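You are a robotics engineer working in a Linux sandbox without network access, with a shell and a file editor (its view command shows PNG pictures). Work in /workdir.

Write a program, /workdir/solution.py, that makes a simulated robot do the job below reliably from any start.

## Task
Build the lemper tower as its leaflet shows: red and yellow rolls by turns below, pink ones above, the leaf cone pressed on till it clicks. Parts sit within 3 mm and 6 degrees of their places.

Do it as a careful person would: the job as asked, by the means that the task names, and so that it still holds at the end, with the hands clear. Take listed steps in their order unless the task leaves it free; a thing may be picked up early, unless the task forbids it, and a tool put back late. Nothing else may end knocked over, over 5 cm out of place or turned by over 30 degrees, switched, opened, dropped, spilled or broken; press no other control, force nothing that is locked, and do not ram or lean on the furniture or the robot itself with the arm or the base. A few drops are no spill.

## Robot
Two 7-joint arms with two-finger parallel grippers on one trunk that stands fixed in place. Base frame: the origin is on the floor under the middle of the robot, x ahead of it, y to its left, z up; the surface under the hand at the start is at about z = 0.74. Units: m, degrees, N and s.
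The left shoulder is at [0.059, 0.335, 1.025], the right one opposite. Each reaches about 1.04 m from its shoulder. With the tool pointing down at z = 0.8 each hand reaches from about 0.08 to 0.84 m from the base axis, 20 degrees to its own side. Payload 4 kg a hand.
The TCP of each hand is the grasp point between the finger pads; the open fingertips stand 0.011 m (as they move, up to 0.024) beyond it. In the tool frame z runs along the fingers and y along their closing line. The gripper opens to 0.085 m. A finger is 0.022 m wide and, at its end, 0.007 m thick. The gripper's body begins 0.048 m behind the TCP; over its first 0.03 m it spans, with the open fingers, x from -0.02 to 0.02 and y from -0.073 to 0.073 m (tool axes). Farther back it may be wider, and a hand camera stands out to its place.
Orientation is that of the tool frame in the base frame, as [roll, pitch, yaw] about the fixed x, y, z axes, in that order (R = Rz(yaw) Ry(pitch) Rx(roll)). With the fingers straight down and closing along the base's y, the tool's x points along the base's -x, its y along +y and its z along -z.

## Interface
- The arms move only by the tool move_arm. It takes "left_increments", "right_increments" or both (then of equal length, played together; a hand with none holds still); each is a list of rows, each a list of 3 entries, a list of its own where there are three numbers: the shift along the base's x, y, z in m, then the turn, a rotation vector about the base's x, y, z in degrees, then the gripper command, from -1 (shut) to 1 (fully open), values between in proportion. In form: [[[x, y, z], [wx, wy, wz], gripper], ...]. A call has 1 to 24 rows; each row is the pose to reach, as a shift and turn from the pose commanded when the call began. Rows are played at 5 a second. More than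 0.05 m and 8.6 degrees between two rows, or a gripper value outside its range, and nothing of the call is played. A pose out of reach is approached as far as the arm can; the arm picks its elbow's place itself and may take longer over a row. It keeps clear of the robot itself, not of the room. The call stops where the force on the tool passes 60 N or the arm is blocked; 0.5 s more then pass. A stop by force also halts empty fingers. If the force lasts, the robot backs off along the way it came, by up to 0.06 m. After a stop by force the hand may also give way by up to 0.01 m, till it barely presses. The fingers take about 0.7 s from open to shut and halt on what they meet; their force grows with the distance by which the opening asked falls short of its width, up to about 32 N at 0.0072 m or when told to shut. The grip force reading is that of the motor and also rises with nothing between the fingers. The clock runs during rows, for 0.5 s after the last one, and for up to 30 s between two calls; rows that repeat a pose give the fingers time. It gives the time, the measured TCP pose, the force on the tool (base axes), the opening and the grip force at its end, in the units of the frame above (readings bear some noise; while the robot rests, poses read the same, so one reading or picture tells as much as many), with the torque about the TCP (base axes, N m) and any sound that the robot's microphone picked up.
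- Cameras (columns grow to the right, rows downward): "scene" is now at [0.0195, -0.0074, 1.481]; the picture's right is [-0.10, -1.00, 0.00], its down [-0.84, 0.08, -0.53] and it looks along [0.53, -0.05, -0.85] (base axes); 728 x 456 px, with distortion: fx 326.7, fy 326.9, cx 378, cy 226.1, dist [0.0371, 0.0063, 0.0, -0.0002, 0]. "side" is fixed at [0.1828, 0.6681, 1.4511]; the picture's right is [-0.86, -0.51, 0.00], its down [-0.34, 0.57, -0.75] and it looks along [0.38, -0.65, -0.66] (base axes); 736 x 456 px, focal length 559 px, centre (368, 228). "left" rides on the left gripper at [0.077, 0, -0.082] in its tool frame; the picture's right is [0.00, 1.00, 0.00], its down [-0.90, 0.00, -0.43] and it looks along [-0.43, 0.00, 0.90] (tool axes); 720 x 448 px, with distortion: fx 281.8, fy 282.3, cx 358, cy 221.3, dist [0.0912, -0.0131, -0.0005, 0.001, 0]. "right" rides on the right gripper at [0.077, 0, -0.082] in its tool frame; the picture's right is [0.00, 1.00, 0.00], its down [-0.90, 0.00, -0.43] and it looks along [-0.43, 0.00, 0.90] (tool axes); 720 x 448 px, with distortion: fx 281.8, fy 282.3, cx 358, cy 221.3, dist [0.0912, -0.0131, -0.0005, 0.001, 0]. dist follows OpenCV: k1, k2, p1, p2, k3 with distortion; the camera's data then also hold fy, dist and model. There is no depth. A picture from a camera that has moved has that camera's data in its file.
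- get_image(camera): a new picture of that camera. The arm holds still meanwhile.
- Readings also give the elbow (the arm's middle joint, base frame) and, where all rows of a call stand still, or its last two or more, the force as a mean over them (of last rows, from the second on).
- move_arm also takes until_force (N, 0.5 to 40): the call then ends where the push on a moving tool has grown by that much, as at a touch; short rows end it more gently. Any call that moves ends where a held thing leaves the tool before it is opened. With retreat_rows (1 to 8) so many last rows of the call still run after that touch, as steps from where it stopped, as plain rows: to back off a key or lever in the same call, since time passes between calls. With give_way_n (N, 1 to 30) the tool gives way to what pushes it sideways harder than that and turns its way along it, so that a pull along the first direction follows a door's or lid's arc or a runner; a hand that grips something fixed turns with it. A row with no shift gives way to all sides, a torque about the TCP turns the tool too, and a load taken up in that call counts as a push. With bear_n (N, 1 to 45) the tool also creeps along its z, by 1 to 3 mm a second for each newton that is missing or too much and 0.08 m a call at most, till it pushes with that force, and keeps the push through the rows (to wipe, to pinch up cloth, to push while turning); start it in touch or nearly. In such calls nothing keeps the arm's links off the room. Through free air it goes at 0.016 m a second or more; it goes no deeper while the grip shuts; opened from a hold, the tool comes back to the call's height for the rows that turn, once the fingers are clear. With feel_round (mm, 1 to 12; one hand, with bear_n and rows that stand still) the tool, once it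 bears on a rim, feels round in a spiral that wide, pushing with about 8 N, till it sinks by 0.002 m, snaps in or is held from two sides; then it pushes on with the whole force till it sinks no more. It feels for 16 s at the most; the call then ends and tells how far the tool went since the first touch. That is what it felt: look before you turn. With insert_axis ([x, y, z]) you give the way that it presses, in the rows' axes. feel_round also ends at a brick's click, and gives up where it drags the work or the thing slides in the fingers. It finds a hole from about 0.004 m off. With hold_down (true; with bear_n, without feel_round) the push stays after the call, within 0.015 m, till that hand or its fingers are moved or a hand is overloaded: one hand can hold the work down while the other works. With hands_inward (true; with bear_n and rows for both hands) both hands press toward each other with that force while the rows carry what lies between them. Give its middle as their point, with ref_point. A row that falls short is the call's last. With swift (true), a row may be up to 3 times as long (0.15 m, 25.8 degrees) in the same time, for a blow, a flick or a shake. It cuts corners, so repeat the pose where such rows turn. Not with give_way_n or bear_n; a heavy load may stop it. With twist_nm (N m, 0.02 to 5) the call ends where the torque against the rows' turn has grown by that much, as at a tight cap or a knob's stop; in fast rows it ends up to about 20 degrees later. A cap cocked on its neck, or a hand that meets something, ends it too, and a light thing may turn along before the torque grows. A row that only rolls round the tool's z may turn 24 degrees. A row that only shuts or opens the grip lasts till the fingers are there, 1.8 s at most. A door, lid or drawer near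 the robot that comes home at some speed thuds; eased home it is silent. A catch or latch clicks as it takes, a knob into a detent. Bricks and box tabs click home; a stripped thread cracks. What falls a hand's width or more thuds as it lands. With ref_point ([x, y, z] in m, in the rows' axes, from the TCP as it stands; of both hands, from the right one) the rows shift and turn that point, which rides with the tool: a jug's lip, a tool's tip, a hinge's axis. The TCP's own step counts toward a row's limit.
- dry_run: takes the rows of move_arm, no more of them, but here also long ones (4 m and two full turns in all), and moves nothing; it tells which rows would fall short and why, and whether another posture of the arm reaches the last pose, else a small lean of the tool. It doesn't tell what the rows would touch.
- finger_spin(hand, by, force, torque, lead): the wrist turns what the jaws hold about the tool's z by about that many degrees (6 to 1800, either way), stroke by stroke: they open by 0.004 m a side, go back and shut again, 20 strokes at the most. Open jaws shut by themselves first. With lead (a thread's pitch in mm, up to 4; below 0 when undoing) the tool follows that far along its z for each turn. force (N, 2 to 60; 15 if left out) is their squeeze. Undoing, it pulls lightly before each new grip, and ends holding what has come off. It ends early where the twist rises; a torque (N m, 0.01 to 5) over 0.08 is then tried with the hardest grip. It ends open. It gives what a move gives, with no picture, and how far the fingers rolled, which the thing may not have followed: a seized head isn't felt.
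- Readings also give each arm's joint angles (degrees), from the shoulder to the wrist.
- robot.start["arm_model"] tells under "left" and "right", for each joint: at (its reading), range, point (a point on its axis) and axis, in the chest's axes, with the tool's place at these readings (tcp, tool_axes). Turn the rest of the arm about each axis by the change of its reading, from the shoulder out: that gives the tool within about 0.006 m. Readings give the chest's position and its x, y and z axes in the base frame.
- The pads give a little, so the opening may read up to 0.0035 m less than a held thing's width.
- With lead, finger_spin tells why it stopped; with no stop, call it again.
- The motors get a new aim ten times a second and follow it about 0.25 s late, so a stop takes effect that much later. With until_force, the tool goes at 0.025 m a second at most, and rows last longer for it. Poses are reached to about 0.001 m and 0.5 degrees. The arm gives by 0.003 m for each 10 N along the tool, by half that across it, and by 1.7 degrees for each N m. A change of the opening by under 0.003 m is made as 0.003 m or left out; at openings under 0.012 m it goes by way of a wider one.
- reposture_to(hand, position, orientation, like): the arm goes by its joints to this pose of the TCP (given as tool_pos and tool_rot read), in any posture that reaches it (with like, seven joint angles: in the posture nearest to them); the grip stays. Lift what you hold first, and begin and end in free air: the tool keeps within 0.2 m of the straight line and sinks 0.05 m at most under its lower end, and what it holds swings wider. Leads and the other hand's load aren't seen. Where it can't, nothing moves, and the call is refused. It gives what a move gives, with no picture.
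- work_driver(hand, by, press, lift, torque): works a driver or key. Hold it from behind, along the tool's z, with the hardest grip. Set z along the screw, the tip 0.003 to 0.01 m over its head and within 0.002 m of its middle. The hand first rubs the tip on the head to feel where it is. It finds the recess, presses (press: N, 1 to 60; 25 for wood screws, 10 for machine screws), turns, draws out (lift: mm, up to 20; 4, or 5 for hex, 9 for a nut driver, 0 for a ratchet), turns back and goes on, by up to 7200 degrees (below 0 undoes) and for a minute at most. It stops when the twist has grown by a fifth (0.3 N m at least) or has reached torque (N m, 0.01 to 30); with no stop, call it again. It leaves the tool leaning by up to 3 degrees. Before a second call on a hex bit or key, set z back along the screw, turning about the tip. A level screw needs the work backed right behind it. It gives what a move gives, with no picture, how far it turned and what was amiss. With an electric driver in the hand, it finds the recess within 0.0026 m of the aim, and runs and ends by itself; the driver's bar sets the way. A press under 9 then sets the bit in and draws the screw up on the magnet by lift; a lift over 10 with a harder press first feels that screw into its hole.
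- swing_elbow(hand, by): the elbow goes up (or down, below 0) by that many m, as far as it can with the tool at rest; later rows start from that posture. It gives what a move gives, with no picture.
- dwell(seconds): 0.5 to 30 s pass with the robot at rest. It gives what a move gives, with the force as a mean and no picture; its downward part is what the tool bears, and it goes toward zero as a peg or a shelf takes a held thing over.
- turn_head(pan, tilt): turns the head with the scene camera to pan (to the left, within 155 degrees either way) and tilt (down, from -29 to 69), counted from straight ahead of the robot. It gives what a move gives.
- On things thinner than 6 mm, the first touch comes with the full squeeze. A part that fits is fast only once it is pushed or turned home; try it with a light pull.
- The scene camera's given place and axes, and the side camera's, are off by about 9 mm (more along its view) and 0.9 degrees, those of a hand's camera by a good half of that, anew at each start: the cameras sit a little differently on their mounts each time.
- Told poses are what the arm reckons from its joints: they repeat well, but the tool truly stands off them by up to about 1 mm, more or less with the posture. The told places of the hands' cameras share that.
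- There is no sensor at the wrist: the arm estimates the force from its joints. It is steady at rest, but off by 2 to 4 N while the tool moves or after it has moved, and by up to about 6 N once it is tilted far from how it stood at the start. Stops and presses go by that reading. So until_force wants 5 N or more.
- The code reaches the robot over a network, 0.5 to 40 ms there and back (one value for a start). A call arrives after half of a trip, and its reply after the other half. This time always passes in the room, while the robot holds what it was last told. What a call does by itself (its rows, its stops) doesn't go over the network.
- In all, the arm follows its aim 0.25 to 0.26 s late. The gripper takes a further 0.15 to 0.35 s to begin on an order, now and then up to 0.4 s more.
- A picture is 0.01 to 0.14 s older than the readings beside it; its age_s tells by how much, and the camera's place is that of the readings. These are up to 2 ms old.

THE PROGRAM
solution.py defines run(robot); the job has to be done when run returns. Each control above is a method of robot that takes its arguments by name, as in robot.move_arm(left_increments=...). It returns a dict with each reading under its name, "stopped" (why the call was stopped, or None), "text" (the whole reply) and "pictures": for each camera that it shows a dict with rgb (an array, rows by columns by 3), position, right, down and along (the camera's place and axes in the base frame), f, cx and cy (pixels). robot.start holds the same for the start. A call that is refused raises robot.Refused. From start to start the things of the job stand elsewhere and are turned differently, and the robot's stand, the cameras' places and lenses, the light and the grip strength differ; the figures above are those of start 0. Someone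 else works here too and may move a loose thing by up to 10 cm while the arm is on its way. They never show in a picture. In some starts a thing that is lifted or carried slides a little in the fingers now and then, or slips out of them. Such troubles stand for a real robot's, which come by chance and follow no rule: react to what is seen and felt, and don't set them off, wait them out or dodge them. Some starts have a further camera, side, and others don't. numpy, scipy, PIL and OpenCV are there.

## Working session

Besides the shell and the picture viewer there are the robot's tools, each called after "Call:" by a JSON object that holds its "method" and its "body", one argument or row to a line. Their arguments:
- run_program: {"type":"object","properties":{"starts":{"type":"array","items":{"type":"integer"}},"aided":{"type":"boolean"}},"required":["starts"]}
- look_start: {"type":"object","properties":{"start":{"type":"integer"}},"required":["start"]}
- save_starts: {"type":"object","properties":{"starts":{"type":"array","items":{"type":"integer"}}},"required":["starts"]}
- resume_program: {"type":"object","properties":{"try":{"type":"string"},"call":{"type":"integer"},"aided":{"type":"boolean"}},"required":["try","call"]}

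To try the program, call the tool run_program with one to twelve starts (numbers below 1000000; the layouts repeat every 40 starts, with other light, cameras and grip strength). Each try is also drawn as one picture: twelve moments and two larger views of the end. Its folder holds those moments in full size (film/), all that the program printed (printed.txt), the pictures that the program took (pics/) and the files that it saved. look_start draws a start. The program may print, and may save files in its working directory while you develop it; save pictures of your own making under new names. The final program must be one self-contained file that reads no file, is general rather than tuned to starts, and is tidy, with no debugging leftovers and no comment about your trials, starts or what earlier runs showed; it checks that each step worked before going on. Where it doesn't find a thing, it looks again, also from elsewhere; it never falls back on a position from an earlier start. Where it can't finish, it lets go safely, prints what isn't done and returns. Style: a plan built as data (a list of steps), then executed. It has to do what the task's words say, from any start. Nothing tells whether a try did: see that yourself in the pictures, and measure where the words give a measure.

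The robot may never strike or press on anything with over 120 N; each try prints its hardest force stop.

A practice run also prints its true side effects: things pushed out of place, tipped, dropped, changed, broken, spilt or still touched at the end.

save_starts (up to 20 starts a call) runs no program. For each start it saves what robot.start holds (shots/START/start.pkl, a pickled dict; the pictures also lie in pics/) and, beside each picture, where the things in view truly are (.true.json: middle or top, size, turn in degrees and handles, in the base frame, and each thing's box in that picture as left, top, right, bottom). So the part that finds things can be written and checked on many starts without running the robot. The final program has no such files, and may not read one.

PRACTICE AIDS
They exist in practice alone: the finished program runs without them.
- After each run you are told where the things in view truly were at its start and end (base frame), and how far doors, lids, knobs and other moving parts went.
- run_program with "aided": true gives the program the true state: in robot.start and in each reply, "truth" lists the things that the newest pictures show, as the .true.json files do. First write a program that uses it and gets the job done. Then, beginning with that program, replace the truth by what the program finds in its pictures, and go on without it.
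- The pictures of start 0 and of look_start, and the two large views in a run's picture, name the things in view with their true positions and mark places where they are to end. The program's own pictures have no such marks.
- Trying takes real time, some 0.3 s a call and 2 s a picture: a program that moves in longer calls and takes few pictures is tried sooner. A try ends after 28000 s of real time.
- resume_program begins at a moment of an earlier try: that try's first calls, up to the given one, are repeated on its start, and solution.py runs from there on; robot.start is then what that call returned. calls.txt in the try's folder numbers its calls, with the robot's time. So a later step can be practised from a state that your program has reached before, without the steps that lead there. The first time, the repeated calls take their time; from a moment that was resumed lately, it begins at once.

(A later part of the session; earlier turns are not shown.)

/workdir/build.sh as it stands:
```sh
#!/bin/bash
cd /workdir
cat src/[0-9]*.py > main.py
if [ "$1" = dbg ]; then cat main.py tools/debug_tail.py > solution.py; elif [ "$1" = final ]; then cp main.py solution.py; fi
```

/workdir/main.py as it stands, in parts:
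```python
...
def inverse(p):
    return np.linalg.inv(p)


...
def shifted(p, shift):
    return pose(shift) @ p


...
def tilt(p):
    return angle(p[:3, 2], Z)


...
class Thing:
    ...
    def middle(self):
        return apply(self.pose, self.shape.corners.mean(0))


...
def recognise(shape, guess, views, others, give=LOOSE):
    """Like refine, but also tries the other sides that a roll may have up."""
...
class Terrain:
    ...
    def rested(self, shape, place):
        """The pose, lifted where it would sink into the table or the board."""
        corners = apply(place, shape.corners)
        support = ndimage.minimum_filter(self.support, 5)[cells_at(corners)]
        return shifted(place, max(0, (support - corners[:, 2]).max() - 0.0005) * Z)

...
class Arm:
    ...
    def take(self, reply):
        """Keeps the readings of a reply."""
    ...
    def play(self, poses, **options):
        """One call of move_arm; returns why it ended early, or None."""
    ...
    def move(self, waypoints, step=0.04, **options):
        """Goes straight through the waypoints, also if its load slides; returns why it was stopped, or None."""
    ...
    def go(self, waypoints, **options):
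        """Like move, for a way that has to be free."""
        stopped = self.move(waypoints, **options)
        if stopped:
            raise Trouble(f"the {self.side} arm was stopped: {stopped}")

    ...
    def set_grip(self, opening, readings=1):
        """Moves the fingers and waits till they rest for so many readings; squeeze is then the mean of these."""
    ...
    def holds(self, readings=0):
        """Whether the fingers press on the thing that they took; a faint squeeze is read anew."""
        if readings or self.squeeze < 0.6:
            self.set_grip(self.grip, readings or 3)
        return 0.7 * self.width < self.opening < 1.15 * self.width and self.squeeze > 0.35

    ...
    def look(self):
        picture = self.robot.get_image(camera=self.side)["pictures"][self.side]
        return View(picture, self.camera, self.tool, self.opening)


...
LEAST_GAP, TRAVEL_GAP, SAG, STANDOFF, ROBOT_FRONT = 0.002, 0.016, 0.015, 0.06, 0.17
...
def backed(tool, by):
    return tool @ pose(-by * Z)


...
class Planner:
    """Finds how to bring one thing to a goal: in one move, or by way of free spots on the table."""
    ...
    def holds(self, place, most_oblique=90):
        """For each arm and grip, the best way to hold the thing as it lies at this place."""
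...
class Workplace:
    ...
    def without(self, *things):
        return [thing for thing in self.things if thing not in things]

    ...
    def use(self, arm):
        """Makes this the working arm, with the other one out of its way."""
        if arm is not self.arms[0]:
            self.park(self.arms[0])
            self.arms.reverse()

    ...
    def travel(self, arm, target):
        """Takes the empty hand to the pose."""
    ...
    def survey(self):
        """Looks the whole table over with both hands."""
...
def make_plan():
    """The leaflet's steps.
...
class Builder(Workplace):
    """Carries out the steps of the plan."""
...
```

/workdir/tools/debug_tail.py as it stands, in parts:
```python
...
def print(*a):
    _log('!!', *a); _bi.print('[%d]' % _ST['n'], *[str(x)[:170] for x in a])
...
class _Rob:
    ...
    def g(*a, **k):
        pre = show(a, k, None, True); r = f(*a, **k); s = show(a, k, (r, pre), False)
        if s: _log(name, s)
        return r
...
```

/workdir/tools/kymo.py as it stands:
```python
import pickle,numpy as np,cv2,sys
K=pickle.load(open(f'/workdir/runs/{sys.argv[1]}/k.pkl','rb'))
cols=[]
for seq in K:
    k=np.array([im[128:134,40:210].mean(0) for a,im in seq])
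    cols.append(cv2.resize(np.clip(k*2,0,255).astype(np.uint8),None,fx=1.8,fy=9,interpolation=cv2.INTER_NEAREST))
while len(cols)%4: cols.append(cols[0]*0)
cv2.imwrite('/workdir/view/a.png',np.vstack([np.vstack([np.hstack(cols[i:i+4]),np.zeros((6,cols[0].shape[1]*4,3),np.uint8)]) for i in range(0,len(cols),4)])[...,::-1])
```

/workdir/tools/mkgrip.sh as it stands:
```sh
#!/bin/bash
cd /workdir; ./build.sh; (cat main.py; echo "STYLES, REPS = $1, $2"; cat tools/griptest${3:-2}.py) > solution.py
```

```bash
cd /workdir && ls runs/025_start22 runs/026_start22; sed -n '/^def run/,$p' runs/026_start22/solution.py | tail -n +3 | tail -45; cat runs/026_start22/printed.txt | head -30; python3 tools/kymo.py 026_start22
```

```text
runs/025_start22:
calls.txt
film
film.png
grips.txt
k.pkl
pics
printed.txt
solution.py

runs/026_start22:
calls.txt
film
film.png
grips.txt
k.pkl
pics
printed.txt
solution.py
    def show(tag,r):
        out.write('%s t=%s op=%s sq=%s %s\n'%(tag,r.get('t'),r.get('right_opening'),r.get('right_grip_force'),(r.get('stopped') or '')[:60])); out.flush()
    g=lambda mm: 2*mm/85-1
    o=[0,0,0]; s=1
    for k in range(8):
        r=robot.move_arm(right_increments=[[[0.0025,0,0],o,g(30.8)]]); show('close',r)
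        seq=[]
        for j in range(32):
            p=robot.get_image(camera='right')['pictures']['right']; seq.append((p['age_s'],p['rgb'][130:330,230:490].copy()))
        K.append(seq)
        r=robot.dwell(seconds=0.5); show('dwell',r)
        r=robot.move_arm(right_increments=[[o,o,g(52)]]*2+[[[-0.0025,0,0],o,g(52)]]*2); show('open',r)
    pickle.dump(K,open('k.pkl','wb'))
```

View /workdir/view/a.png

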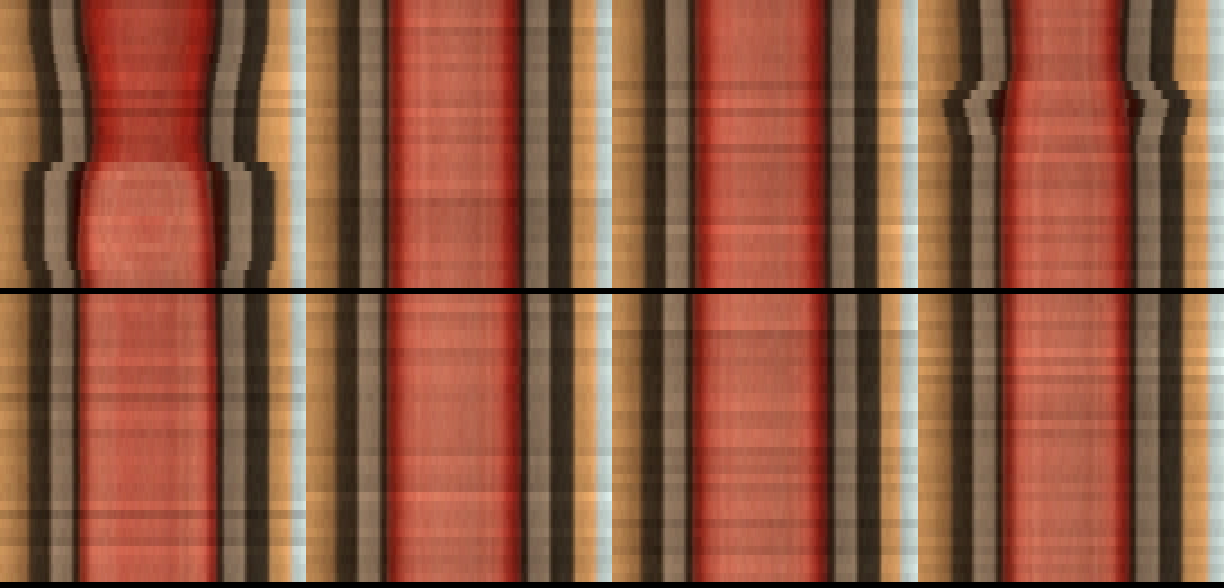

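```bash
cd /workdir && python3 - <<'E'
import re
for run in ('028_start22','030_start22'):
    print(run)
    for l in open(f'runs/{run}/grips.txt'):
        if l.startswith('roll'): print('\n',l.split()[1:3],end=' ')
        m=re.match(r' S(\d+) (.*)',l)
        if m:
            v=[(float(a),float(b),float(c),bool(d)) for a,b,c,d in re.findall(r'([\d.]+)/([\d.]+)\(([\d.]+)\)(!?)',m[2])]
            bad=any(x[3] for x in v) or abs(v[0][0]-v[-1][0])>1.1 or abs(v[0][1]-v[-1][1])>2.2 or v[0][2]>2.15
            print('%s%.1f/%.1f'%('*' if bad else '',*v[-1][:2]),end=' ')
    print()
E
cut -c1-330 runs/023_start7/grips.txt | head -40
```

```text
028_start22

 ['0', 'right'] *31.2/0.9 30.4/1.4 *33.2/0.0 30.4/1.6 *31.2/0.9 29.7/1.8 30.8/1.1 31.2/0.9 29.9/1.4 29.7/2.3 30.8/1.0 31.2/1.0 *30.8/1.3 31.2/1.3 *32.8/0.0 31.2/1.5 
 ['1', 'left'] *31.7/0.7 30.8/1.0 31.2/1.2 30.4/1.6 *31.2/2.0 *33.2/0.0 29.9/1.6 *30.8/1.2 31.2/0.7 32.3/0.9 *31.7/0.5 31.2/1.1 *30.8/1.0 31.2/0.8 *31.7/0.1 30.8/1.1 
 ['2', 'left'] 32.8/3.6 32.3/5.4 31.9/5.1 32.3/4.5 32.8/3.8 32.3/4.8 *31.7/2.2 31.7/2.4 31.9/1.9 *31.2/1.8 31.7/1.6 31.2/1.9 31.7/1.4 31.2/2.4 30.8/1.6 31.7/1.6 
 ['3', 'left'] 32.3/4.5 32.3/5.0 32.8/4.4 32.8/0.9 31.7/1.8 31.2/2.7 31.2/2.4 31.7/2.3 31.7/2.2 30.8/2.5 31.7/2.2 33.2/1.3 30.8/2.6 31.7/1.7 31.2/2.4 30.8/2.6 
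 ['4', 'left'] 32.3/4.6 *31.2/1.8 *33.7/0.1 31.2/1.5 *31.2/0.7 29.7/1.6 30.8/1.0 31.2/1.1 29.7/1.7 30.8/0.6 31.2/0.9 31.7/0.6 30.8/1.7 31.2/0.9 31.7/1.1 30.8/0.8 
 ['5', 'left'] 32.8/3.8 32.3/4.4 *30.4/17.0 31.2/1.6 30.8/1.5 31.2/1.3 30.4/1.7 31.2/1.8 31.2/1.4 31.7/0.5 31.2/1.5 *31.2/1.3 *31.2/1.6 31.7/0.6 31.2/1.3 *31.2/1.2 
 ['6', 'left'] 32.8/4.0 32.3/4.8 31.9/4.3 32.3/4.4 31.9/6.5 32.3/3.8 *32.3/3.4 *31.7/1.1 31.2/1.5 *30.8/0.6 31.2/1.0 *31.7/0.8 31.2/1.1 29.7/1.7 30.8/0.5 31.2/1.0 
 ['7', 'left'] *31.9/4.0 32.3/3.8 *31.2/1.2 *33.7/0.1 31.2/1.4 *31.2/1.2 30.4/2.1 *33.7/0.1 30.8/0.8 31.2/1.2 29.9/1.7 *33.2/0.1 *31.2/0.9 29.9/1.5 *30.8/1.2 31.2/1.3 
 ['8', 'left'] *31.7/1.0 31.2/1.5 33.7/0.1 30.8/1.2 31.2/1.2 30.4/1.5 31.9/1.1 31.2/0.7 *31.2/0.9 *31.7/1.0 31.2/0.5 31.2/0.7 31.7/1.1 30.8/1.1 31.2/0.6 31.7/0.4 
030_start22

 ['0', 'right'] 35.6/1.1 *36.1/0.2 36.1/0.3 36.1/0.0 35.2/1.3 35.6/0.5 36.1/0.4 36.1/0.2 36.1/0.1 36.1/0.3 35.6/0.7 36.1/0.8 36.1/0.0 36.1/0.1 36.3/0.1 35.6/0.9 
 ['1', 'left'] 35.2/1.5 *35.6/1.2 35.2/1.0 33.7/2.0 35.2/1.4 33.7/1.9 35.2/1.1 *35.6/0.6 34.8/0.9 35.2/0.6 33.7/1.4 34.8/1.3 35.2/0.9 33.7/1.1 34.8/0.9 35.2/0.3 
 ['2', 'left'] 34.8/1.9 *34.3/1.5 34.8/1.0 *34.8/0.8 32.8/1.1 34.3/0.6 34.3/0.8 32.8/1.9 *35.6/0.2 35.2/0.8 34.3/0.5 34.8/1.6 32.8/1.3 34.8/0.6 34.3/1.4 34.8/0.7 
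 ['3', 'left'] 34.3/2.4 36.1/1.2 35.2/2.2 35.6/0.6 35.2/1.5 35.6/1.5 35.2/1.9 35.6/1.3 34.3/2.3 35.6/1.6 35.2/1.5 36.1/1.2 35.2/1.7 35.6/1.2 *34.3/2.3 36.1/1.6 
 ['4', 'left'] *35.2/1.8 *35.2/1.9 34.8/1.5 35.2/1.6 34.8/1.7 35.2/1.6 35.2/1.5 35.6/1.9 35.2/1.5 *34.3/2.5 34.3/1.7 34.3/2.3 34.8/2.1 35.6/1.3 34.8/1.3 35.2/1.8 
 ['5', 'left'] 34.8/1.9 34.1/3.1 34.3/1.9 34.8/2.1 34.8/1.8 34.3/2.0 *34.8/1.8 34.1/3.0 33.7/2.4 33.7/2.8 34.1/2.6 34.8/1.8 34.3/2.2 35.2/1.1 34.8/2.2 34.3/1.7 
 ['6', 'left'] 35.6/1.5 35.2/1.3 35.6/1.2 35.2/1.8 35.6/1.2 36.1/0.8 35.2/2.5 34.8/1.6 35.6/1.8 36.1/0.9 35.6/1.2 36.1/1.3 35.2/1.5 35.6/1.2 *36.1/0.2 36.1/0.7 
 ['7', 'left'] 34.1/3.0 35.2/1.9 34.8/1.5 35.6/1.8 35.2/2.1 *35.2/0.9 *36.1/0.2 35.2/0.9 35.2/0.4 35.6/0.4 34.8/0.7 35.2/0.6 35.2/0.3 35.6/0.5 34.8/0.7 35.2/1.1 

roll 0 right red roll [0.28  0.22  0.759] lean 27
 (36, 3, 0): 36.8/1.2(1.5) 36.4/0.8(1.5) 36.4/0.7(1.5) <42.4/1.6(1.9)! 36.4/1.5(3.2) > <46.0/1.2(1.9)! 36.8/1.1(1.8) > 
roll 2 left red roll [0.425 0.369 0.766] lean 1
 (30.8, 1, 1.2): 32.8/2.9(1.2) 32.0/4.0(1.2) 32.4/4.3(1.2) 32.4/3.6(1.2) 32.0/4.2(1.2) 32.4/3.9(1.2) 32.4/3.8(1.2) 32.8/3.0(1.2) 
 (30.8, 1, 0): 32.0/3.7(1.3) 32.4/3.9(1.1) 32.8/3.8(1.3) 32.0/3.6(1.1) 32.4/3.5(1.1) 32.4/3.7(1.1) 32.0/3.8(1.3) 32.4/4.2(1.1) 
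 (30.8, 3, 0): 32.4/3.1(1.5) 32.0/4.1(1.5) 32.4/3.8(1.5) 32.8/3.6(1.5) 32.0/3.5(1.7) 32.4/3.6(1.9) 32.8/3.6(1.9) 32.4/4.4(1.5) 
roll 3 left yellow roll [0.411 0.211 0.766] lean 2
 (28, 3, 0): 30.4/6.2(1.5) 30.4/6.3(1.5) <30.0/6.8(2.2) 30.0/5.9(1.8) > 30.4/6.4(1.5) 30.4/5.5(1.7) 30.4/5.4(1.5) 30.4/5.8(1.7) 30.4/6.1(1.5) 
 (29, 3, 0): 30.8/4.8(1.7) 30.8/5.6(1.5) 31.2/4.3(1.7) 30.8/5.3(1.7) 30.8/5.4(1.5) 31.2/4.2(1.7) 30.8/4.9(1.5) 30.8/5.3(1.8) 
 (30, 3, 0): 32.0/3.8(1.5) 31.2/3.9(1.5) 31.6/4.6(1.7) 32.0/3.3(1.5) 31.2/4.2(1.5) 31.6/3.1(1.5) 31.6/3.6(1.5) 30.4/0.8(2.0) 
roll 4 left yellow roll [0.55  0.457 0.766] lean 1
 (36, 3, 0): 35.2/1.8(1.7) 36.4/1.5(1.5) 34.8/2.1(1.7) 36.0/1.5(1.5) 36.4/0.5(1.5) 34.8/1.8(1.5) 36.0/2.0(1.5) 36.4/1.1(1.5) 
 (35, 3, 0): 34.0/2.6(1.5) 35.2/1.7(1.5) <35.2/1.5(1.9)! 35.2/1.4(1.8) > 35.6/1.0(1.5) 34.8/1.5(1.5) 35.2/1.4(1.5) 35.6/0.5(1.5) <35.2/0.0(2.0)! 35.2/0.1(1.8) > 
roll 5 left yellow roll [0.355 0.306 0.766] lean 15
 (30.8, 1, 1.2): 32.0/4.3(1.2) 32.4/3.3(1.2) 32.4/3.7(1.2) 32.0/4.1(1.2) 32.4/4.2(1.2) 32.8/3.5(1.2) 32.0/3.7(1.2) 32.4/4.1(1.2) 
 (30.8, 1, 0): <32.0/0.7(1.9) 32.0/1.3(1.6) > 31.2/1.9(1.2) 30.4/1.6(1.5) <31.6/1.8(1.8)! 31.2/1.5(1.8) > 
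roll 6 left pink roll [0.511 0.2   0.766] lean 1
 (28, 3, 0): <30.0/6.5(2.2) 30.0/6.5(1.8) > 30.0/6.0(1.4) 30.4/5.5(1.7) 30.4/5.8(1.5) 30.4/6.0(1.5) 30.4/5.9(1.5) 30.4/5.6(1.5) 30.4/6.0(1.5) 
 (29, 3, 0): 30.8/4.9(1.5) <29.2/9.3(2.2) 30.4/4.0(1.8) > 
roll 7 left pink roll [0.438 0.305 0.766] lean 1
 (36, 3, 0): 36.8/1.0(1.7) 34.8/1.9(1.7) 36.4/1.1(1.5) 36.8/1.0(1.7) 36.0/0.9(1.7) 36.8/0.9(1.5) 34.8/1.9(1.5) 36.4/1.1(1.5) 
 (35, 3, 0): 35.6/1.4(1.6) 35.2/1.7(1.5) 35.6/1.0(1.5) 34.4/1.9(1.6) 35.2/1.3(2.0) 35.6/1.4(1.5) 35.2/0.8(1.7) 35.6/0.9(1.5) 
 (34, 3, 0): 33.6/2.5(1.5) 34.4/2.0(1.5) <34.4/1.8(2.2) 34.4/1.8(1.8) > <34.4/0.1(2.1)! 34.8/0.7(1.8) > 
roll 8 left pink roll [0.334 0.403 0.766] lean 15
 (30.8, 1, 1.2): 32.4/3.9(1.2) 32.4/3.4(1.2) 32.8/3.1(1.2) 32.4/4.1(1.2) 32.4/3.6(1.2) 32.8/3.1(1.2) 32.0/4.1(1.2) 32.4/4.4(1.3) 
 (30.8, 1, 0): 32.0/3.7(1.3) 32.4/3.8(1.3) 32.8/3.2(1.3) 32.0/4.3(1.1) 32.4/3.9(1.1) 32.8/3.2(1.1) 32.0/4.0(1.1) 32.4/3.5(1.3) 
 (30.8, 3, 0): <32.0/3.1(2.8)! 31.6/3.0(1.8) > 31.6/2.7(1.5) 31.6/3.0(1.7) 31.6/2.7(1.5) 31.6/2.9(1.7) 31.6/2.7(1.7) 31.6/2.9(1.5) 31.6/3.0(1.8) 
```

```bash
cd /workdir && cat > solution.py <<'E'
def run(robot):
    out=open('air.txt','w'); g=lambda mm:2*mm/85-1; o=[0,0,0]; t=[0]
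    def call(rows):
        r=robot.move_arm(left_increments=rows); dt=r['t']-t[0]; t[0]=r['t']
        return '%.1f/%.1f(%.1f)%s '%(r['left_opening']*1000,r['left_grip_force'],dt,'!' if r['stopped'] else '')
    s=1
    for k in range(120):
        line='open '+call([[o,o,g(52)]]*3)
        if k%2:
            line+='static '+call([[o,o,g(35.2)]])
        else:
            s=-s; line+='moving '+call([[[0.002*s,0,0],o,g(35.2)]])
        for j in range(2): line+=call([[o,o,g(35.2)]])
        out.write(line+'\n'); out.flush()
E
```

```text
(no output)
```

Call:
{"method": "run_program", "body": {
  "starts": [41],
  "aided": true
}}

```text
start 41: the program ran to its end; ended at 500 s after 480 calls; force stops 0; side effects: none; picture: runs/035_start41/film.png
truly, at the start (base frame, m): tower base middle [0.453, 0.111, 0.816], turned -91.0 degrees; bamboo spacer middle [0.601, -0.313, 0.752], turned 87.0 degrees; upper tier middle [0.448, -0.129, 0.773], turned -91.0 degrees; red party roll middle [0.347, 0.28, 0.766], turned -61.0 degrees; yellow party roll middle [0.338, 0.373, 0.766], turned 123.0 degrees; red party roll middle [0.459, 0.466, 0.766], turned -89.0 degrees; yellow party roll middle [0.545, 0.499, 0.766], turned -84.0 degrees; red party roll middle [0.554, 0.375, 0.766], turned -128.0 degrees; yellow party roll middle [0.456, 0.296, 0.766], turned -89.0 degrees; pink party roll middle [0.356, 0.518, 0.766], turned -46.0 degrees; pink party roll middle [0.436, 0.377, 0.766], turned 54.0 degrees; pink party roll middle [0.549, 0.286, 0.766], turned 17.0 degrees; leaf cone middle [0.474, -0.268, 0.762], turned 165.0 degrees; tower parts board middle [0.453, 0.111, 0.744], turned -91.0 degrees; tower leaflet middle [0.716, 0.29,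 0.873], turned -94.0 degrees
truly, at the end (base frame, m): tower base middle [0.453, 0.111, 0.816], turned -91.0 degrees; bamboo spacer middle [0.601, -0.313, 0.752], turned 87.0 degrees; upper tier middle [0.448, -0.129, 0.773], turned -91.0 degrees; red party roll middle [0.347, 0.28, 0.766], turned -61.0 degrees; yellow party roll middle [0.338, 0.373, 0.766], turned 123.0 degrees; red party roll middle [0.459, 0.466, 0.766], turned -89.0 degrees; yellow party roll middle [0.545, 0.499, 0.766], turned -84.0 degrees; red party roll middle [0.554, 0.375, 0.766], turned -128.0 degrees; yellow party roll middle [0.456, 0.296, 0.766], turned -89.0 degrees; pink party roll middle [0.356, 0.518, 0.766], turned -46.0 degrees; pink party roll middle [0.436, 0.377, 0.766], turned 54.0 degrees; pink party roll middle [0.549, 0.286, 0.766], turned 17.0 degrees; leaf cone middle [0.474, -0.268, 0.762], turned 165.0 degrees; tower parts board middle [0.453, 0.111, 0.744], turned -91.0 degrees; tower leaflet middle [0.716, 0.29, 0.873], turned -94.0 degrees
```

```bash
cd /workdir && f=$(ls -d runs/035*)/air.txt; grep static $f | sed 's/\/0\.[01]//g' | sort | uniq -c | sort -rn | head -40; grep moving $f | sed 's/\/0\.[01]//g; s/^open [^ ]* //' | sort | uniq -c | sort -rn | head -30
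```

```text
     20 open 52.4(1.5) static 35.3(1.1) 35.3(0.7) 35.3(0.7) 
      6 open 52.4(1.7) static 35.3(1.1) 35.3(0.7) 35.3(0.7) 
      3 open 52.4(1.6) static 35.3(1.1) 35.3(0.7) 35.3(0.7) 
      3 open 52.4(1.5) static 35.3(1.3) 35.3(0.7) 35.3(0.7) 
      3 open 52.4(1.5) static 35.3(1.2) 35.3(0.7) 35.3(0.7) 
      3 open 52.4(1.5) static 35.3(1.1) 35.3(0.8) 35.3(0.7) 
      3 open 52.4(1.5) static 35.3(1.1) 35.3(0.7) 35.3(0.8) 
      2 open 52.4(1.7) static 35.3(1.1) 35.3(0.8) 35.3(0.7) 
      1 open 52.4/0.2(1.6) static 35.3(1.1) 35.3(0.7) 35.3(0.7) 
      1 open 52.4/0.2(1.5) static 35.3(1.3) 35.3(0.7) 35.3(0.7) 
      1 open 52.4/0.2(1.5) static 35.3(1.1) 35.3(0.8) 35.3(0.7) 
      1 open 52.4(1.8) static 35.3(1.1) 35.3(0.7) 35.3(0.7) 
      1 open 52.4(1.7) static 35.3/0.2(1.3) 35.3(0.7) 35.3(0.7) 
      1 open 52.4(1.7) static 35.3(1.2) 35.3(0.7) 35.3(0.7) 
      1 open 52.4(1.7) static 35.3(1.1) 35.3(0.8) 35.3/0.2(0.7) 
      1 open 52.4(1.6) static 35.3/0.2(1.1) 35.3(0.7) 35.3(0.7) 
      1 open 52.4(1.6) static 35.3(1.1) 35.3(0.7) 35.3/0.2(0.7) 
      1 open 52.4(1.5) static 35.3/0.2(1.2) 35.3(0.7) 35.3/0.2(0.7) 
      1 open 52.4(1.5) static 35.3/0.2(1.2) 35.3(0.7) 35.3(0.7) 
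      1 open 52.4(1.5) static 35.3/0.2(1.1) 35.3(0.7) 35.3(0.7) 
      1 open 52.4(1.5) static 35.3(1.5) 35.3(0.7) 35.3(0.7) 
      1 open 52.4(1.5) static 35.3(1.4) 35.3(0.7) 35.3/0.2(0.7) 
      1 open 52.4(1.5) static 35.3(1.4) 35.3(0.7) 35.3(0.7) 
      1 open 52.4(1.5) static 35.3(1.3) 35.3(0.7) 35.3(0.8) 
      1 open 52.4(1.5) static 35.3(1.1) 35.3(0.7) 35.3/0.2(0.7) 
     26 moving 35.3(1.2) 35.3(0.7) 35.3(0.7) 
      8 moving 35.3(1.3) 35.3(0.7) 35.3(0.7) 
      7 moving 35.3(1.2) 35.3(0.8) 35.3(0.7) 
      7 moving 35.3(1.2) 35.3(0.7) 35.3(0.8) 
      4 moving 35.3(1.2) 35.3(0.7) 35.3/0.2(0.7) 
      3 moving 35.3/0.2(1.2) 35.3(0.7) 35.3(0.7) 
      2 moving 35.3(1.3) 35.3/0.2(0.7) 35.3(0.7) 
      2 moving 35.3(1.2) 35.3/0.2(0.7) 35.3(0.7) 
      1 moving 35.3(1.2) 35.3/0.2(0.7) 35.3(0.8) 
```

```bash
cd /workdir; cat > tools/griptest5.py <<'E'


def run(robot):
    out = open('grips.txt', 'w')
    st = {}
    class R:
        start, Refused = robot.start, robot.Refused
        def __getattr__(s, name):
            def call(**kw):
                rep = getattr(robot, name)(**kw)
                if name == 'move_arm': st['rep'] = rep
                return rep
            return call
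    b = Builder(R(), make_plan())
    b.survey()
    rolls = [t for t in b.things if t.shape.soft]
    n = 0
    for i, thing in enumerate(rolls):
        pl = Planner(b.arms, b.terrain, thing, b.without(thing))
        hs = [(h.cost, k, h) for k, h in pl.holds(thing.pose).items() if abs(thing.shape.grips[k[1]].width - .038) < 1e-4]
        if not hs: continue
        _, (arm, k), h = min(hs, key=lambda x: x[0])
        opening = thing.shape.grips[k].opening
        b.use(arm); arm.grip = opening
        try:
            b.travel(arm, backed(h.tool, STANDOFF)); v = arm.look()
            place, merit = recognise(thing.shape, thing.pose, [v], b.without(thing), (0.006, 0.006, 0.002, 3, 3, 10))
            if merit < .5: continue
            place = b.terrain.rested(thing.shape, place)
            arm.go([place @ inverse(thing.pose) @ h.tool])
        except Trouble as t:
            continue
        n += 1
        centre = arm.aim
        out.write('\nroll %d %s %s %s lean %.0f' % (i, arm.side, thing.shape.name, thing.middle.round(3), 180 - tilt(centre)))
        def note():
            rep = st['rep']; dt = rep['t'] - st.get('t', 0); st['t'] = rep['t']
            return '%.1f/%.1f(%.1f)%s ' % (arm.opening * 1000, arm.squeeze, dt, '!' if rep['stopped'] else '')
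        try:
          for rep in range(REPS):
            k = (rep + n) % len(STYLES)
            arm.set_grip(opening); arm.move([centre]); note(); line = ''
            for seq in STYLES[k]:
                rows = [[[0, 0, dz / 1000], [0, 0, 0], 2 * a / 85 - 1] for a, dz in seq]
                r = b.arms[0].robot.move_arm(**{arm.side + '_increments': rows}); arm.take(r); arm.grip = seq[-1][0] / 1000
                arm.aim = arm.tool if r['stopped'] else shifted(arm.aim, seq[-1][1] / 1000 * Z)
                line = note()
            arm.play([arm.aim]); line += note(); arm.play([arm.aim]); line += note()
            if '!' in line or arm.squeeze > 7: arm.play([arm.aim] * 4); line += note()
            out.write('\n S%d %s' % (k, line)); out.flush()
          arm.set_grip(opening); arm.move([backed(arm.aim, STANDOFF)])
        except Trouble: pass
E
cat > tools/gstat.py <<'E'
import sys,re,collections
for run in sys.argv[1:]:
    S=collections.defaultdict(list)
    for l in open(f'/workdir/runs/{run}/grips.txt'):
        if l.startswith('roll'): roll=l.split()[1]
        m=re.match(r' S(\d+) (.*)',l)
        if m:
            v=[(float(a),float(b),float(c),bool(d)) for a,b,c,d in re.findall(r'([\d.]+)/([\d.]+)\(([\d.]+)\)(!?)',m[2])]
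            bad=any(x[3] for x in v) or max(x[0] for x in v)-min(x[0] for x in v)>1.1 or max(x[1] for x in v)-min(x[1] for x in v)>2.2
            S[m[1]].append((bad,roll,m[2],v))
    print(run)
    for k in sorted(S):
        ok=[x[3] for x in S[k] if not x[0]]
        print(' S'+k,sum(x[0] for x in S[k]),'of',len(S[k]),'rolls',''.join(x[1] for x in S[k] if x[0]),'| t',' '.join('%.1f'%v[0][2] for v in ok),'| steady',' '.join('%.1f/%.1f'%v[-1][:2] for v in ok[::4]))
E
tools/mkgrip.sh "[[[(35.2,0)]*3], [[(38.6,0)],[(35.2,0)]*3], [[(42,0)],[(35.2,0)]*3], [[(48,.3),(44,.6),(41,.9),(38.3,1.2),(35.2,1.5)]], [[(35.2,.6),(35.2,1.2),(35.2,1.8)]], [[(36.2,0)]*3]]" 12 5
```

```text
(no output)
```

Call:
{"method": "run_program", "body": {
  "starts": [41,49],
  "aided": true
}}

```text
start 41: the program ran to its end; ended at 1085 s after 815 calls; force stops 0; side effects: none; picture: runs/036_start41/film.png
truly, at the start (base frame, m): tower base middle [0.453, 0.111, 0.816], turned -91.0 degrees; bamboo spacer middle [0.601, -0.313, 0.752], turned 87.0 degrees; upper tier middle [0.448, -0.129, 0.773], turned -91.0 degrees; red party roll middle [0.347, 0.28, 0.766], turned -61.0 degrees; yellow party roll middle [0.338, 0.373, 0.766], turned 123.0 degrees; red party roll middle [0.459, 0.466, 0.766], turned -89.0 degrees; yellow party roll middle [0.545, 0.499, 0.766], turned -84.0 degrees; red party roll middle [0.554, 0.375, 0.766], turned -128.0 degrees; yellow party roll middle [0.456, 0.296, 0.766], turned -89.0 degrees; pink party roll middle [0.356, 0.518, 0.766], turned -46.0 degrees; pink party roll middle [0.436, 0.377, 0.766], turned 54.0 degrees; pink party roll middle [0.549, 0.286, 0.766], turned 17.0 degrees; leaf cone middle [0.474, -0.268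, 0.762], turned 165.0 degrees; tower parts board middle [0.453, 0.111, 0.744], turned -91.0 degrees; tower leaflet middle [0.716, 0.29, 0.873], turned -94.0 degrees
truly, at the end (base frame, m): tower base middle [0.453, 0.111, 0.816], turned -91.0 degrees; bamboo spacer middle [0.601, -0.313, 0.752], turned 87.0 degrees; upper tier middle [0.448, -0.129, 0.773], turned -91.0 degrees; red party roll middle [0.347, 0.28, 0.766], turned -61.0 degrees; yellow party roll middle [0.338, 0.373, 0.766], turned 124.0 degrees; red party roll middle [0.46, 0.465, 0.766], turned -89.0 degrees; yellow party roll middle [0.545, 0.499, 0.766], turned -84.0 degrees; red party roll middle [0.553, 0.374, 0.766], turned -128.0 degrees; yellow party roll middle [0.456, 0.295, 0.766], turned -89.0 degrees; pink party roll middle [0.357, 0.518, 0.766], turned -46.0 degrees; pink party roll middle [0.436, 0.376, 0.766], turned 54.0 degrees; pink party roll middle [0.549, 0.286, 0.766], turned 17.0 degrees; leaf cone middle [0.475, -0.265, 0.762], turned 129.0 degrees; tower parts board middle [0.453, 0.111, 0.744], turned -91.0 degrees; tower leaflet middle [0.716, 0.29, 0.873], turned -94.0 degrees

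start 49: the program ran to its end; ended at 1039 s after 800 calls; force stops 0; side effects: none; picture: runs/036_start49/film.png
truly, at the start (base frame, m): tower base middle [0.567, -0.003, 0.816], turned -93.0 degrees; bamboo spacer middle [0.704, -0.404, 0.752], turned -93.0 degrees; upper tier middle [0.685, -0.242, 0.772], turned 82.0 degrees; red party roll middle [0.495, 0.187, 0.766], turned -90.0 degrees; yellow party roll middle [0.5, 0.272, 0.766], turned -97.0 degrees; red party roll middle [0.588, 0.352, 0.766], turned -91.0 degrees; yellow party roll middle [0.671, 0.347, 0.766], turned -90.0 degrees; red party roll middle [0.666, 0.262, 0.766], turned -97.0 degrees; yellow party roll middle [0.578, 0.182, 0.766], turned -91.0 degrees; pink party roll middle [0.507, 0.42, 0.766], turned -16.0 degrees; pink party roll middle [0.581, 0.29, 0.766], turned 90.0 degrees; pink party roll middle [0.661, 0.177, 0.766], turned -91.0 degrees; leaf cone middle [0.551, -0.423, 0.762], turned -98.0 degrees; tower parts board middle [0.567, -0.003, 0.744], turned -93.0 degrees
truly, at the end (base frame, m): tower base middle [0.567, -0.003, 0.816], turned -93.0 degrees; bamboo spacer middle [0.704, -0.404, 0.752], turned -93.0 degrees; upper tier middle [0.685, -0.242, 0.772], turned 82.0 degrees; red party roll middle [0.495, 0.186, 0.766], turned -90.0 degrees; yellow party roll middle [0.5, 0.27, 0.766], turned -97.0 degrees; red party roll middle [0.588, 0.351, 0.766], turned -91.0 degrees; yellow party roll middle [0.671, 0.346, 0.766], turned -90.0 degrees; red party roll middle [0.665, 0.261, 0.766], turned -97.0 degrees; yellow party roll middle [0.578, 0.181, 0.766], turned -92.0 degrees; pink party roll middle [0.507, 0.419, 0.766], turned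 -15.0 degrees; pink party roll middle [0.581, 0.289, 0.766], turned 90.0 degrees; pink party roll middle [0.661, 0.176, 0.766], turned -92.0 degrees; leaf cone middle [0.551, -0.423, 0.762], turned -98.0 degrees; tower parts board middle [0.567, -0.003, 0.744], turned -93.0 degrees
```

```bash
cd /workdir && python3 tools/gstat.py 036_start41 036_start49; head -40 runs/036_start41/grips.txt
```

```text
036_start41
 S0 4 of 18 rolls 0245 | t 1.5 1.5 1.3 1.5 1.5 1.7 1.5 1.7 1.5 1.5 1.9 1.7 1.5 1.5 | steady 35.7/1.4 35.7/1.1 35.7/0.8 36.1/1.0
 S1 11 of 18 rolls 01123455668 | t 1.2 1.1 1.1 1.1 1.1 1.1 1.1 | steady 36.1/1.4 36.1/1.2
 S2 9 of 18 rolls 122344678 | t 1.3 1.3 1.5 1.5 1.5 1.5 1.5 1.5 1.5 | steady 35.7/1.8 35.7/0.8 36.1/1.2
 S3 1 of 18 rolls 4 | t 2.3 1.9 1.8 1.9 2.1 1.7 1.9 1.6 2.1 2.1 1.9 2.1 2.1 2.0 1.9 1.9 1.7 | steady 36.1/1.9 36.1/1.3 35.7/1.3 35.7/1.3 35.7/1.4
 S4 5 of 18 rolls 01448 | t 1.5 1.7 1.5 1.5 1.6 1.5 1.6 1.7 1.5 1.7 1.5 1.5 1.5 | steady 35.7/1.8 36.1/1.5 33.8/1.9 36.1/0.9
 S5 1 of 18 rolls 8 | t 1.6 1.5 1.7 1.7 1.7 1.7 1.5 1.5 1.5 1.6 1.5 1.5 1.6 1.6 1.5 1.6 1.5 | steady 36.9/0.8 36.9/1.1 36.9/0.7 36.5/0.0 36.5/1.5
036_start49
 S0 2 of 18 rolls 37 | t 1.5 1.5 1.7 1.5 2.2 2.5 1.8 1.5 1.5 1.9 1.5 1.5 1.6 1.5 1.5 1.5 | steady 35.9/0.5 34.9/1.2 35.7/0.0 35.7/1.1
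 S1 5 of 18 rolls 03568 | t 1.1 1.1 1.1 1.1 1.1 1.1 1.1 1.1 1.1 1.2 1.1 1.1 1.2 | steady 35.3/1.2 35.7/0.9 35.7/1.0 35.9/1.2
 S2 2 of 18 rolls 45 | t 1.5 1.6 1.3 1.6 1.5 1.7 1.7 1.5 1.6 1.5 1.5 1.6 1.5 1.6 1.5 1.5 | steady 35.7/1.8 35.9/1.3 35.7/0.5 35.9/0.9
 S3 2 of 18 rolls 03 | t 1.9 1.9 1.8 1.8 1.7 1.6 1.9 1.8 1.7 1.9 1.9 1.9 2.1 2.1 1.9 1.9 | steady 35.9/0.9 35.3/1.2 35.7/1.4 34.9/1.8
 S4 7 of 18 rolls 0123568 | t 1.6 1.5 1.7 1.5 1.5 1.5 1.5 1.5 1.9 1.5 1.7 | steady 35.7/0.6 35.7/0.1 35.3/1.4
 S5 5 of 18 rolls 22467 | t 1.5 1.5 1.5 1.5 1.6 1.5 1.6 1.5 1.8 1.5 1.8 1.3 1.5 | steady 36.7/0.1 36.7/0.2 36.7/0.1 36.3/0.1

roll 0 left red roll [0.553 0.374 0.767] lean 1
 S1 36.1/1.4(1.2) 36.1/1.0(0.7) 36.1/1.4(0.7) 
 S2 35.7/1.5(1.3) 35.7/2.1(0.7) 35.7/1.8(0.8) 
 S3 36.1/1.1(2.3) 36.1/1.4(0.7) 36.1/1.9(0.7) 
 S4 35.7/1.7(1.5) 35.7/1.2(0.7) 35.7/1.8(0.7) 
 S5 36.9/1.2(1.6) 36.9/1.2(0.7) 36.9/0.8(0.7) 
 S0 36.1/1.6(2.1)! 35.7/1.4(0.7) 35.7/1.8(0.7) 35.7/1.5(1.3) 
 S1 36.5/8.1(1.8)! 36.1/1.4(0.7) 36.1/1.5(0.7) 36.1/1.0(1.3) 
 S2 35.7/1.8(1.3) 35.7/1.6(0.7) 35.7/1.4(0.7) 
 S3 36.1/1.3(1.9) 36.1/1.7(0.8) 36.1/1.0(0.7) 
 S4 35.7/0.1(1.9)! 36.1/0.8(0.7) 36.1/1.0(0.7) 36.1/1.2(1.3) 
 S5 36.1/0.4(1.5) 36.1/0.6(0.7) 36.1/1.2(0.8) 
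 S0 35.7/0.7(1.5) 35.7/0.7(0.7) 35.7/1.4(0.7) 
roll 1 left red roll [0.347 0.277 0.766] lean 15
 S2 36.1/1.3(1.5) 36.1/0.8(0.7) 36.1/1.3(0.7) 
 S3 35.7/1.3(1.8) 35.7/1.9(0.7) 35.7/1.0(0.7) 
 S4 36.1/1.3(1.7) 36.1/1.4(0.7) 36.1/0.8(0.7) 
 S5 35.3/2.0(1.7) 35.3/1.6(0.7) 35.3/2.4(0.7) 
 S0 35.7/1.6(1.5) 35.7/1.8(0.7) 35.7/2.0(0.7) 
 S1 41.0/1.7(1.9)! 36.1/1.0(0.7) 36.1/0.6(0.7) 36.1/1.0(1.3) 
 S2 36.1/1.1(1.9)! 35.7/0.9(0.7) 35.7/1.1(0.7) 35.7/1.1(1.3) 
 S3 35.7/1.2(1.9) 35.7/1.0(0.7) 35.7/0.8(0.7) 
 S4 35.7/1.3(2.0)! 35.3/0.7(0.7) 35.3/0.9(0.8) 35.3/0.9(1.3) 
 S5 36.9/1.6(1.7) 36.5/0.8(0.7) 36.9/0.7(0.7) 
 S0 33.8/2.3(1.3) 33.8/2.2(0.7) 33.8/2.0(0.7) 
 S1 35.7/0.0(1.9)! 35.7/1.0(0.7) 35.7/1.5(0.7) 35.7/1.0(1.3) 
roll 2 left red roll [0.459 0.465 0.766] lean 0
 S3 36.1/1.3(2.1) 36.1/1.3(0.7) 36.1/1.3(0.7) 
 S4 35.7/1.5(1.5) 35.7/1.4(0.7) 35.7/1.9(0.7) 
 S5 36.9/0.8(1.7) 36.9/0.6(0.8) 36.9/1.1(0.7) 
 S0 35.7/0.2(2.2)! 35.7/1.1(0.7) 35.7/1.1(0.7) 35.7/0.9(1.3) 
 S1 42.9/1.7(1.8)! 35.7/0.9(0.7) 35.7/0.8(0.7) 35.7/0.7(1.3) 
 S2 44.8/0.0(1.8)! 36.1/1.0(0.7) 36.1/0.3(0.7) 36.1/0.7(1.3) 
 S3 35.7/1.3(1.7) 35.7/1.2(0.7) 35.7/0.8(0.7) 
 S4 35.7/1.2(1.5) 35.7/0.5(0.7) 35.7/1.1(0.7) 
 S5 36.9/0.5(1.7) 36.9/0.5(0.7) 36.9/0.8(0.8) 
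 S0 35.3/1.4(1.5) 35.3/1.2(0.7) 35.3/1.4(0.7) 
 S1 35.7/1.2(1.1) 35.7/1.8(0.7) 35.7/1.3(0.7) 
 S2 42.2/1.4(1.7)! 35.7/0.7(0.7) 35.7/0.9(0.7) 35.7/1.3(1.3) 
```

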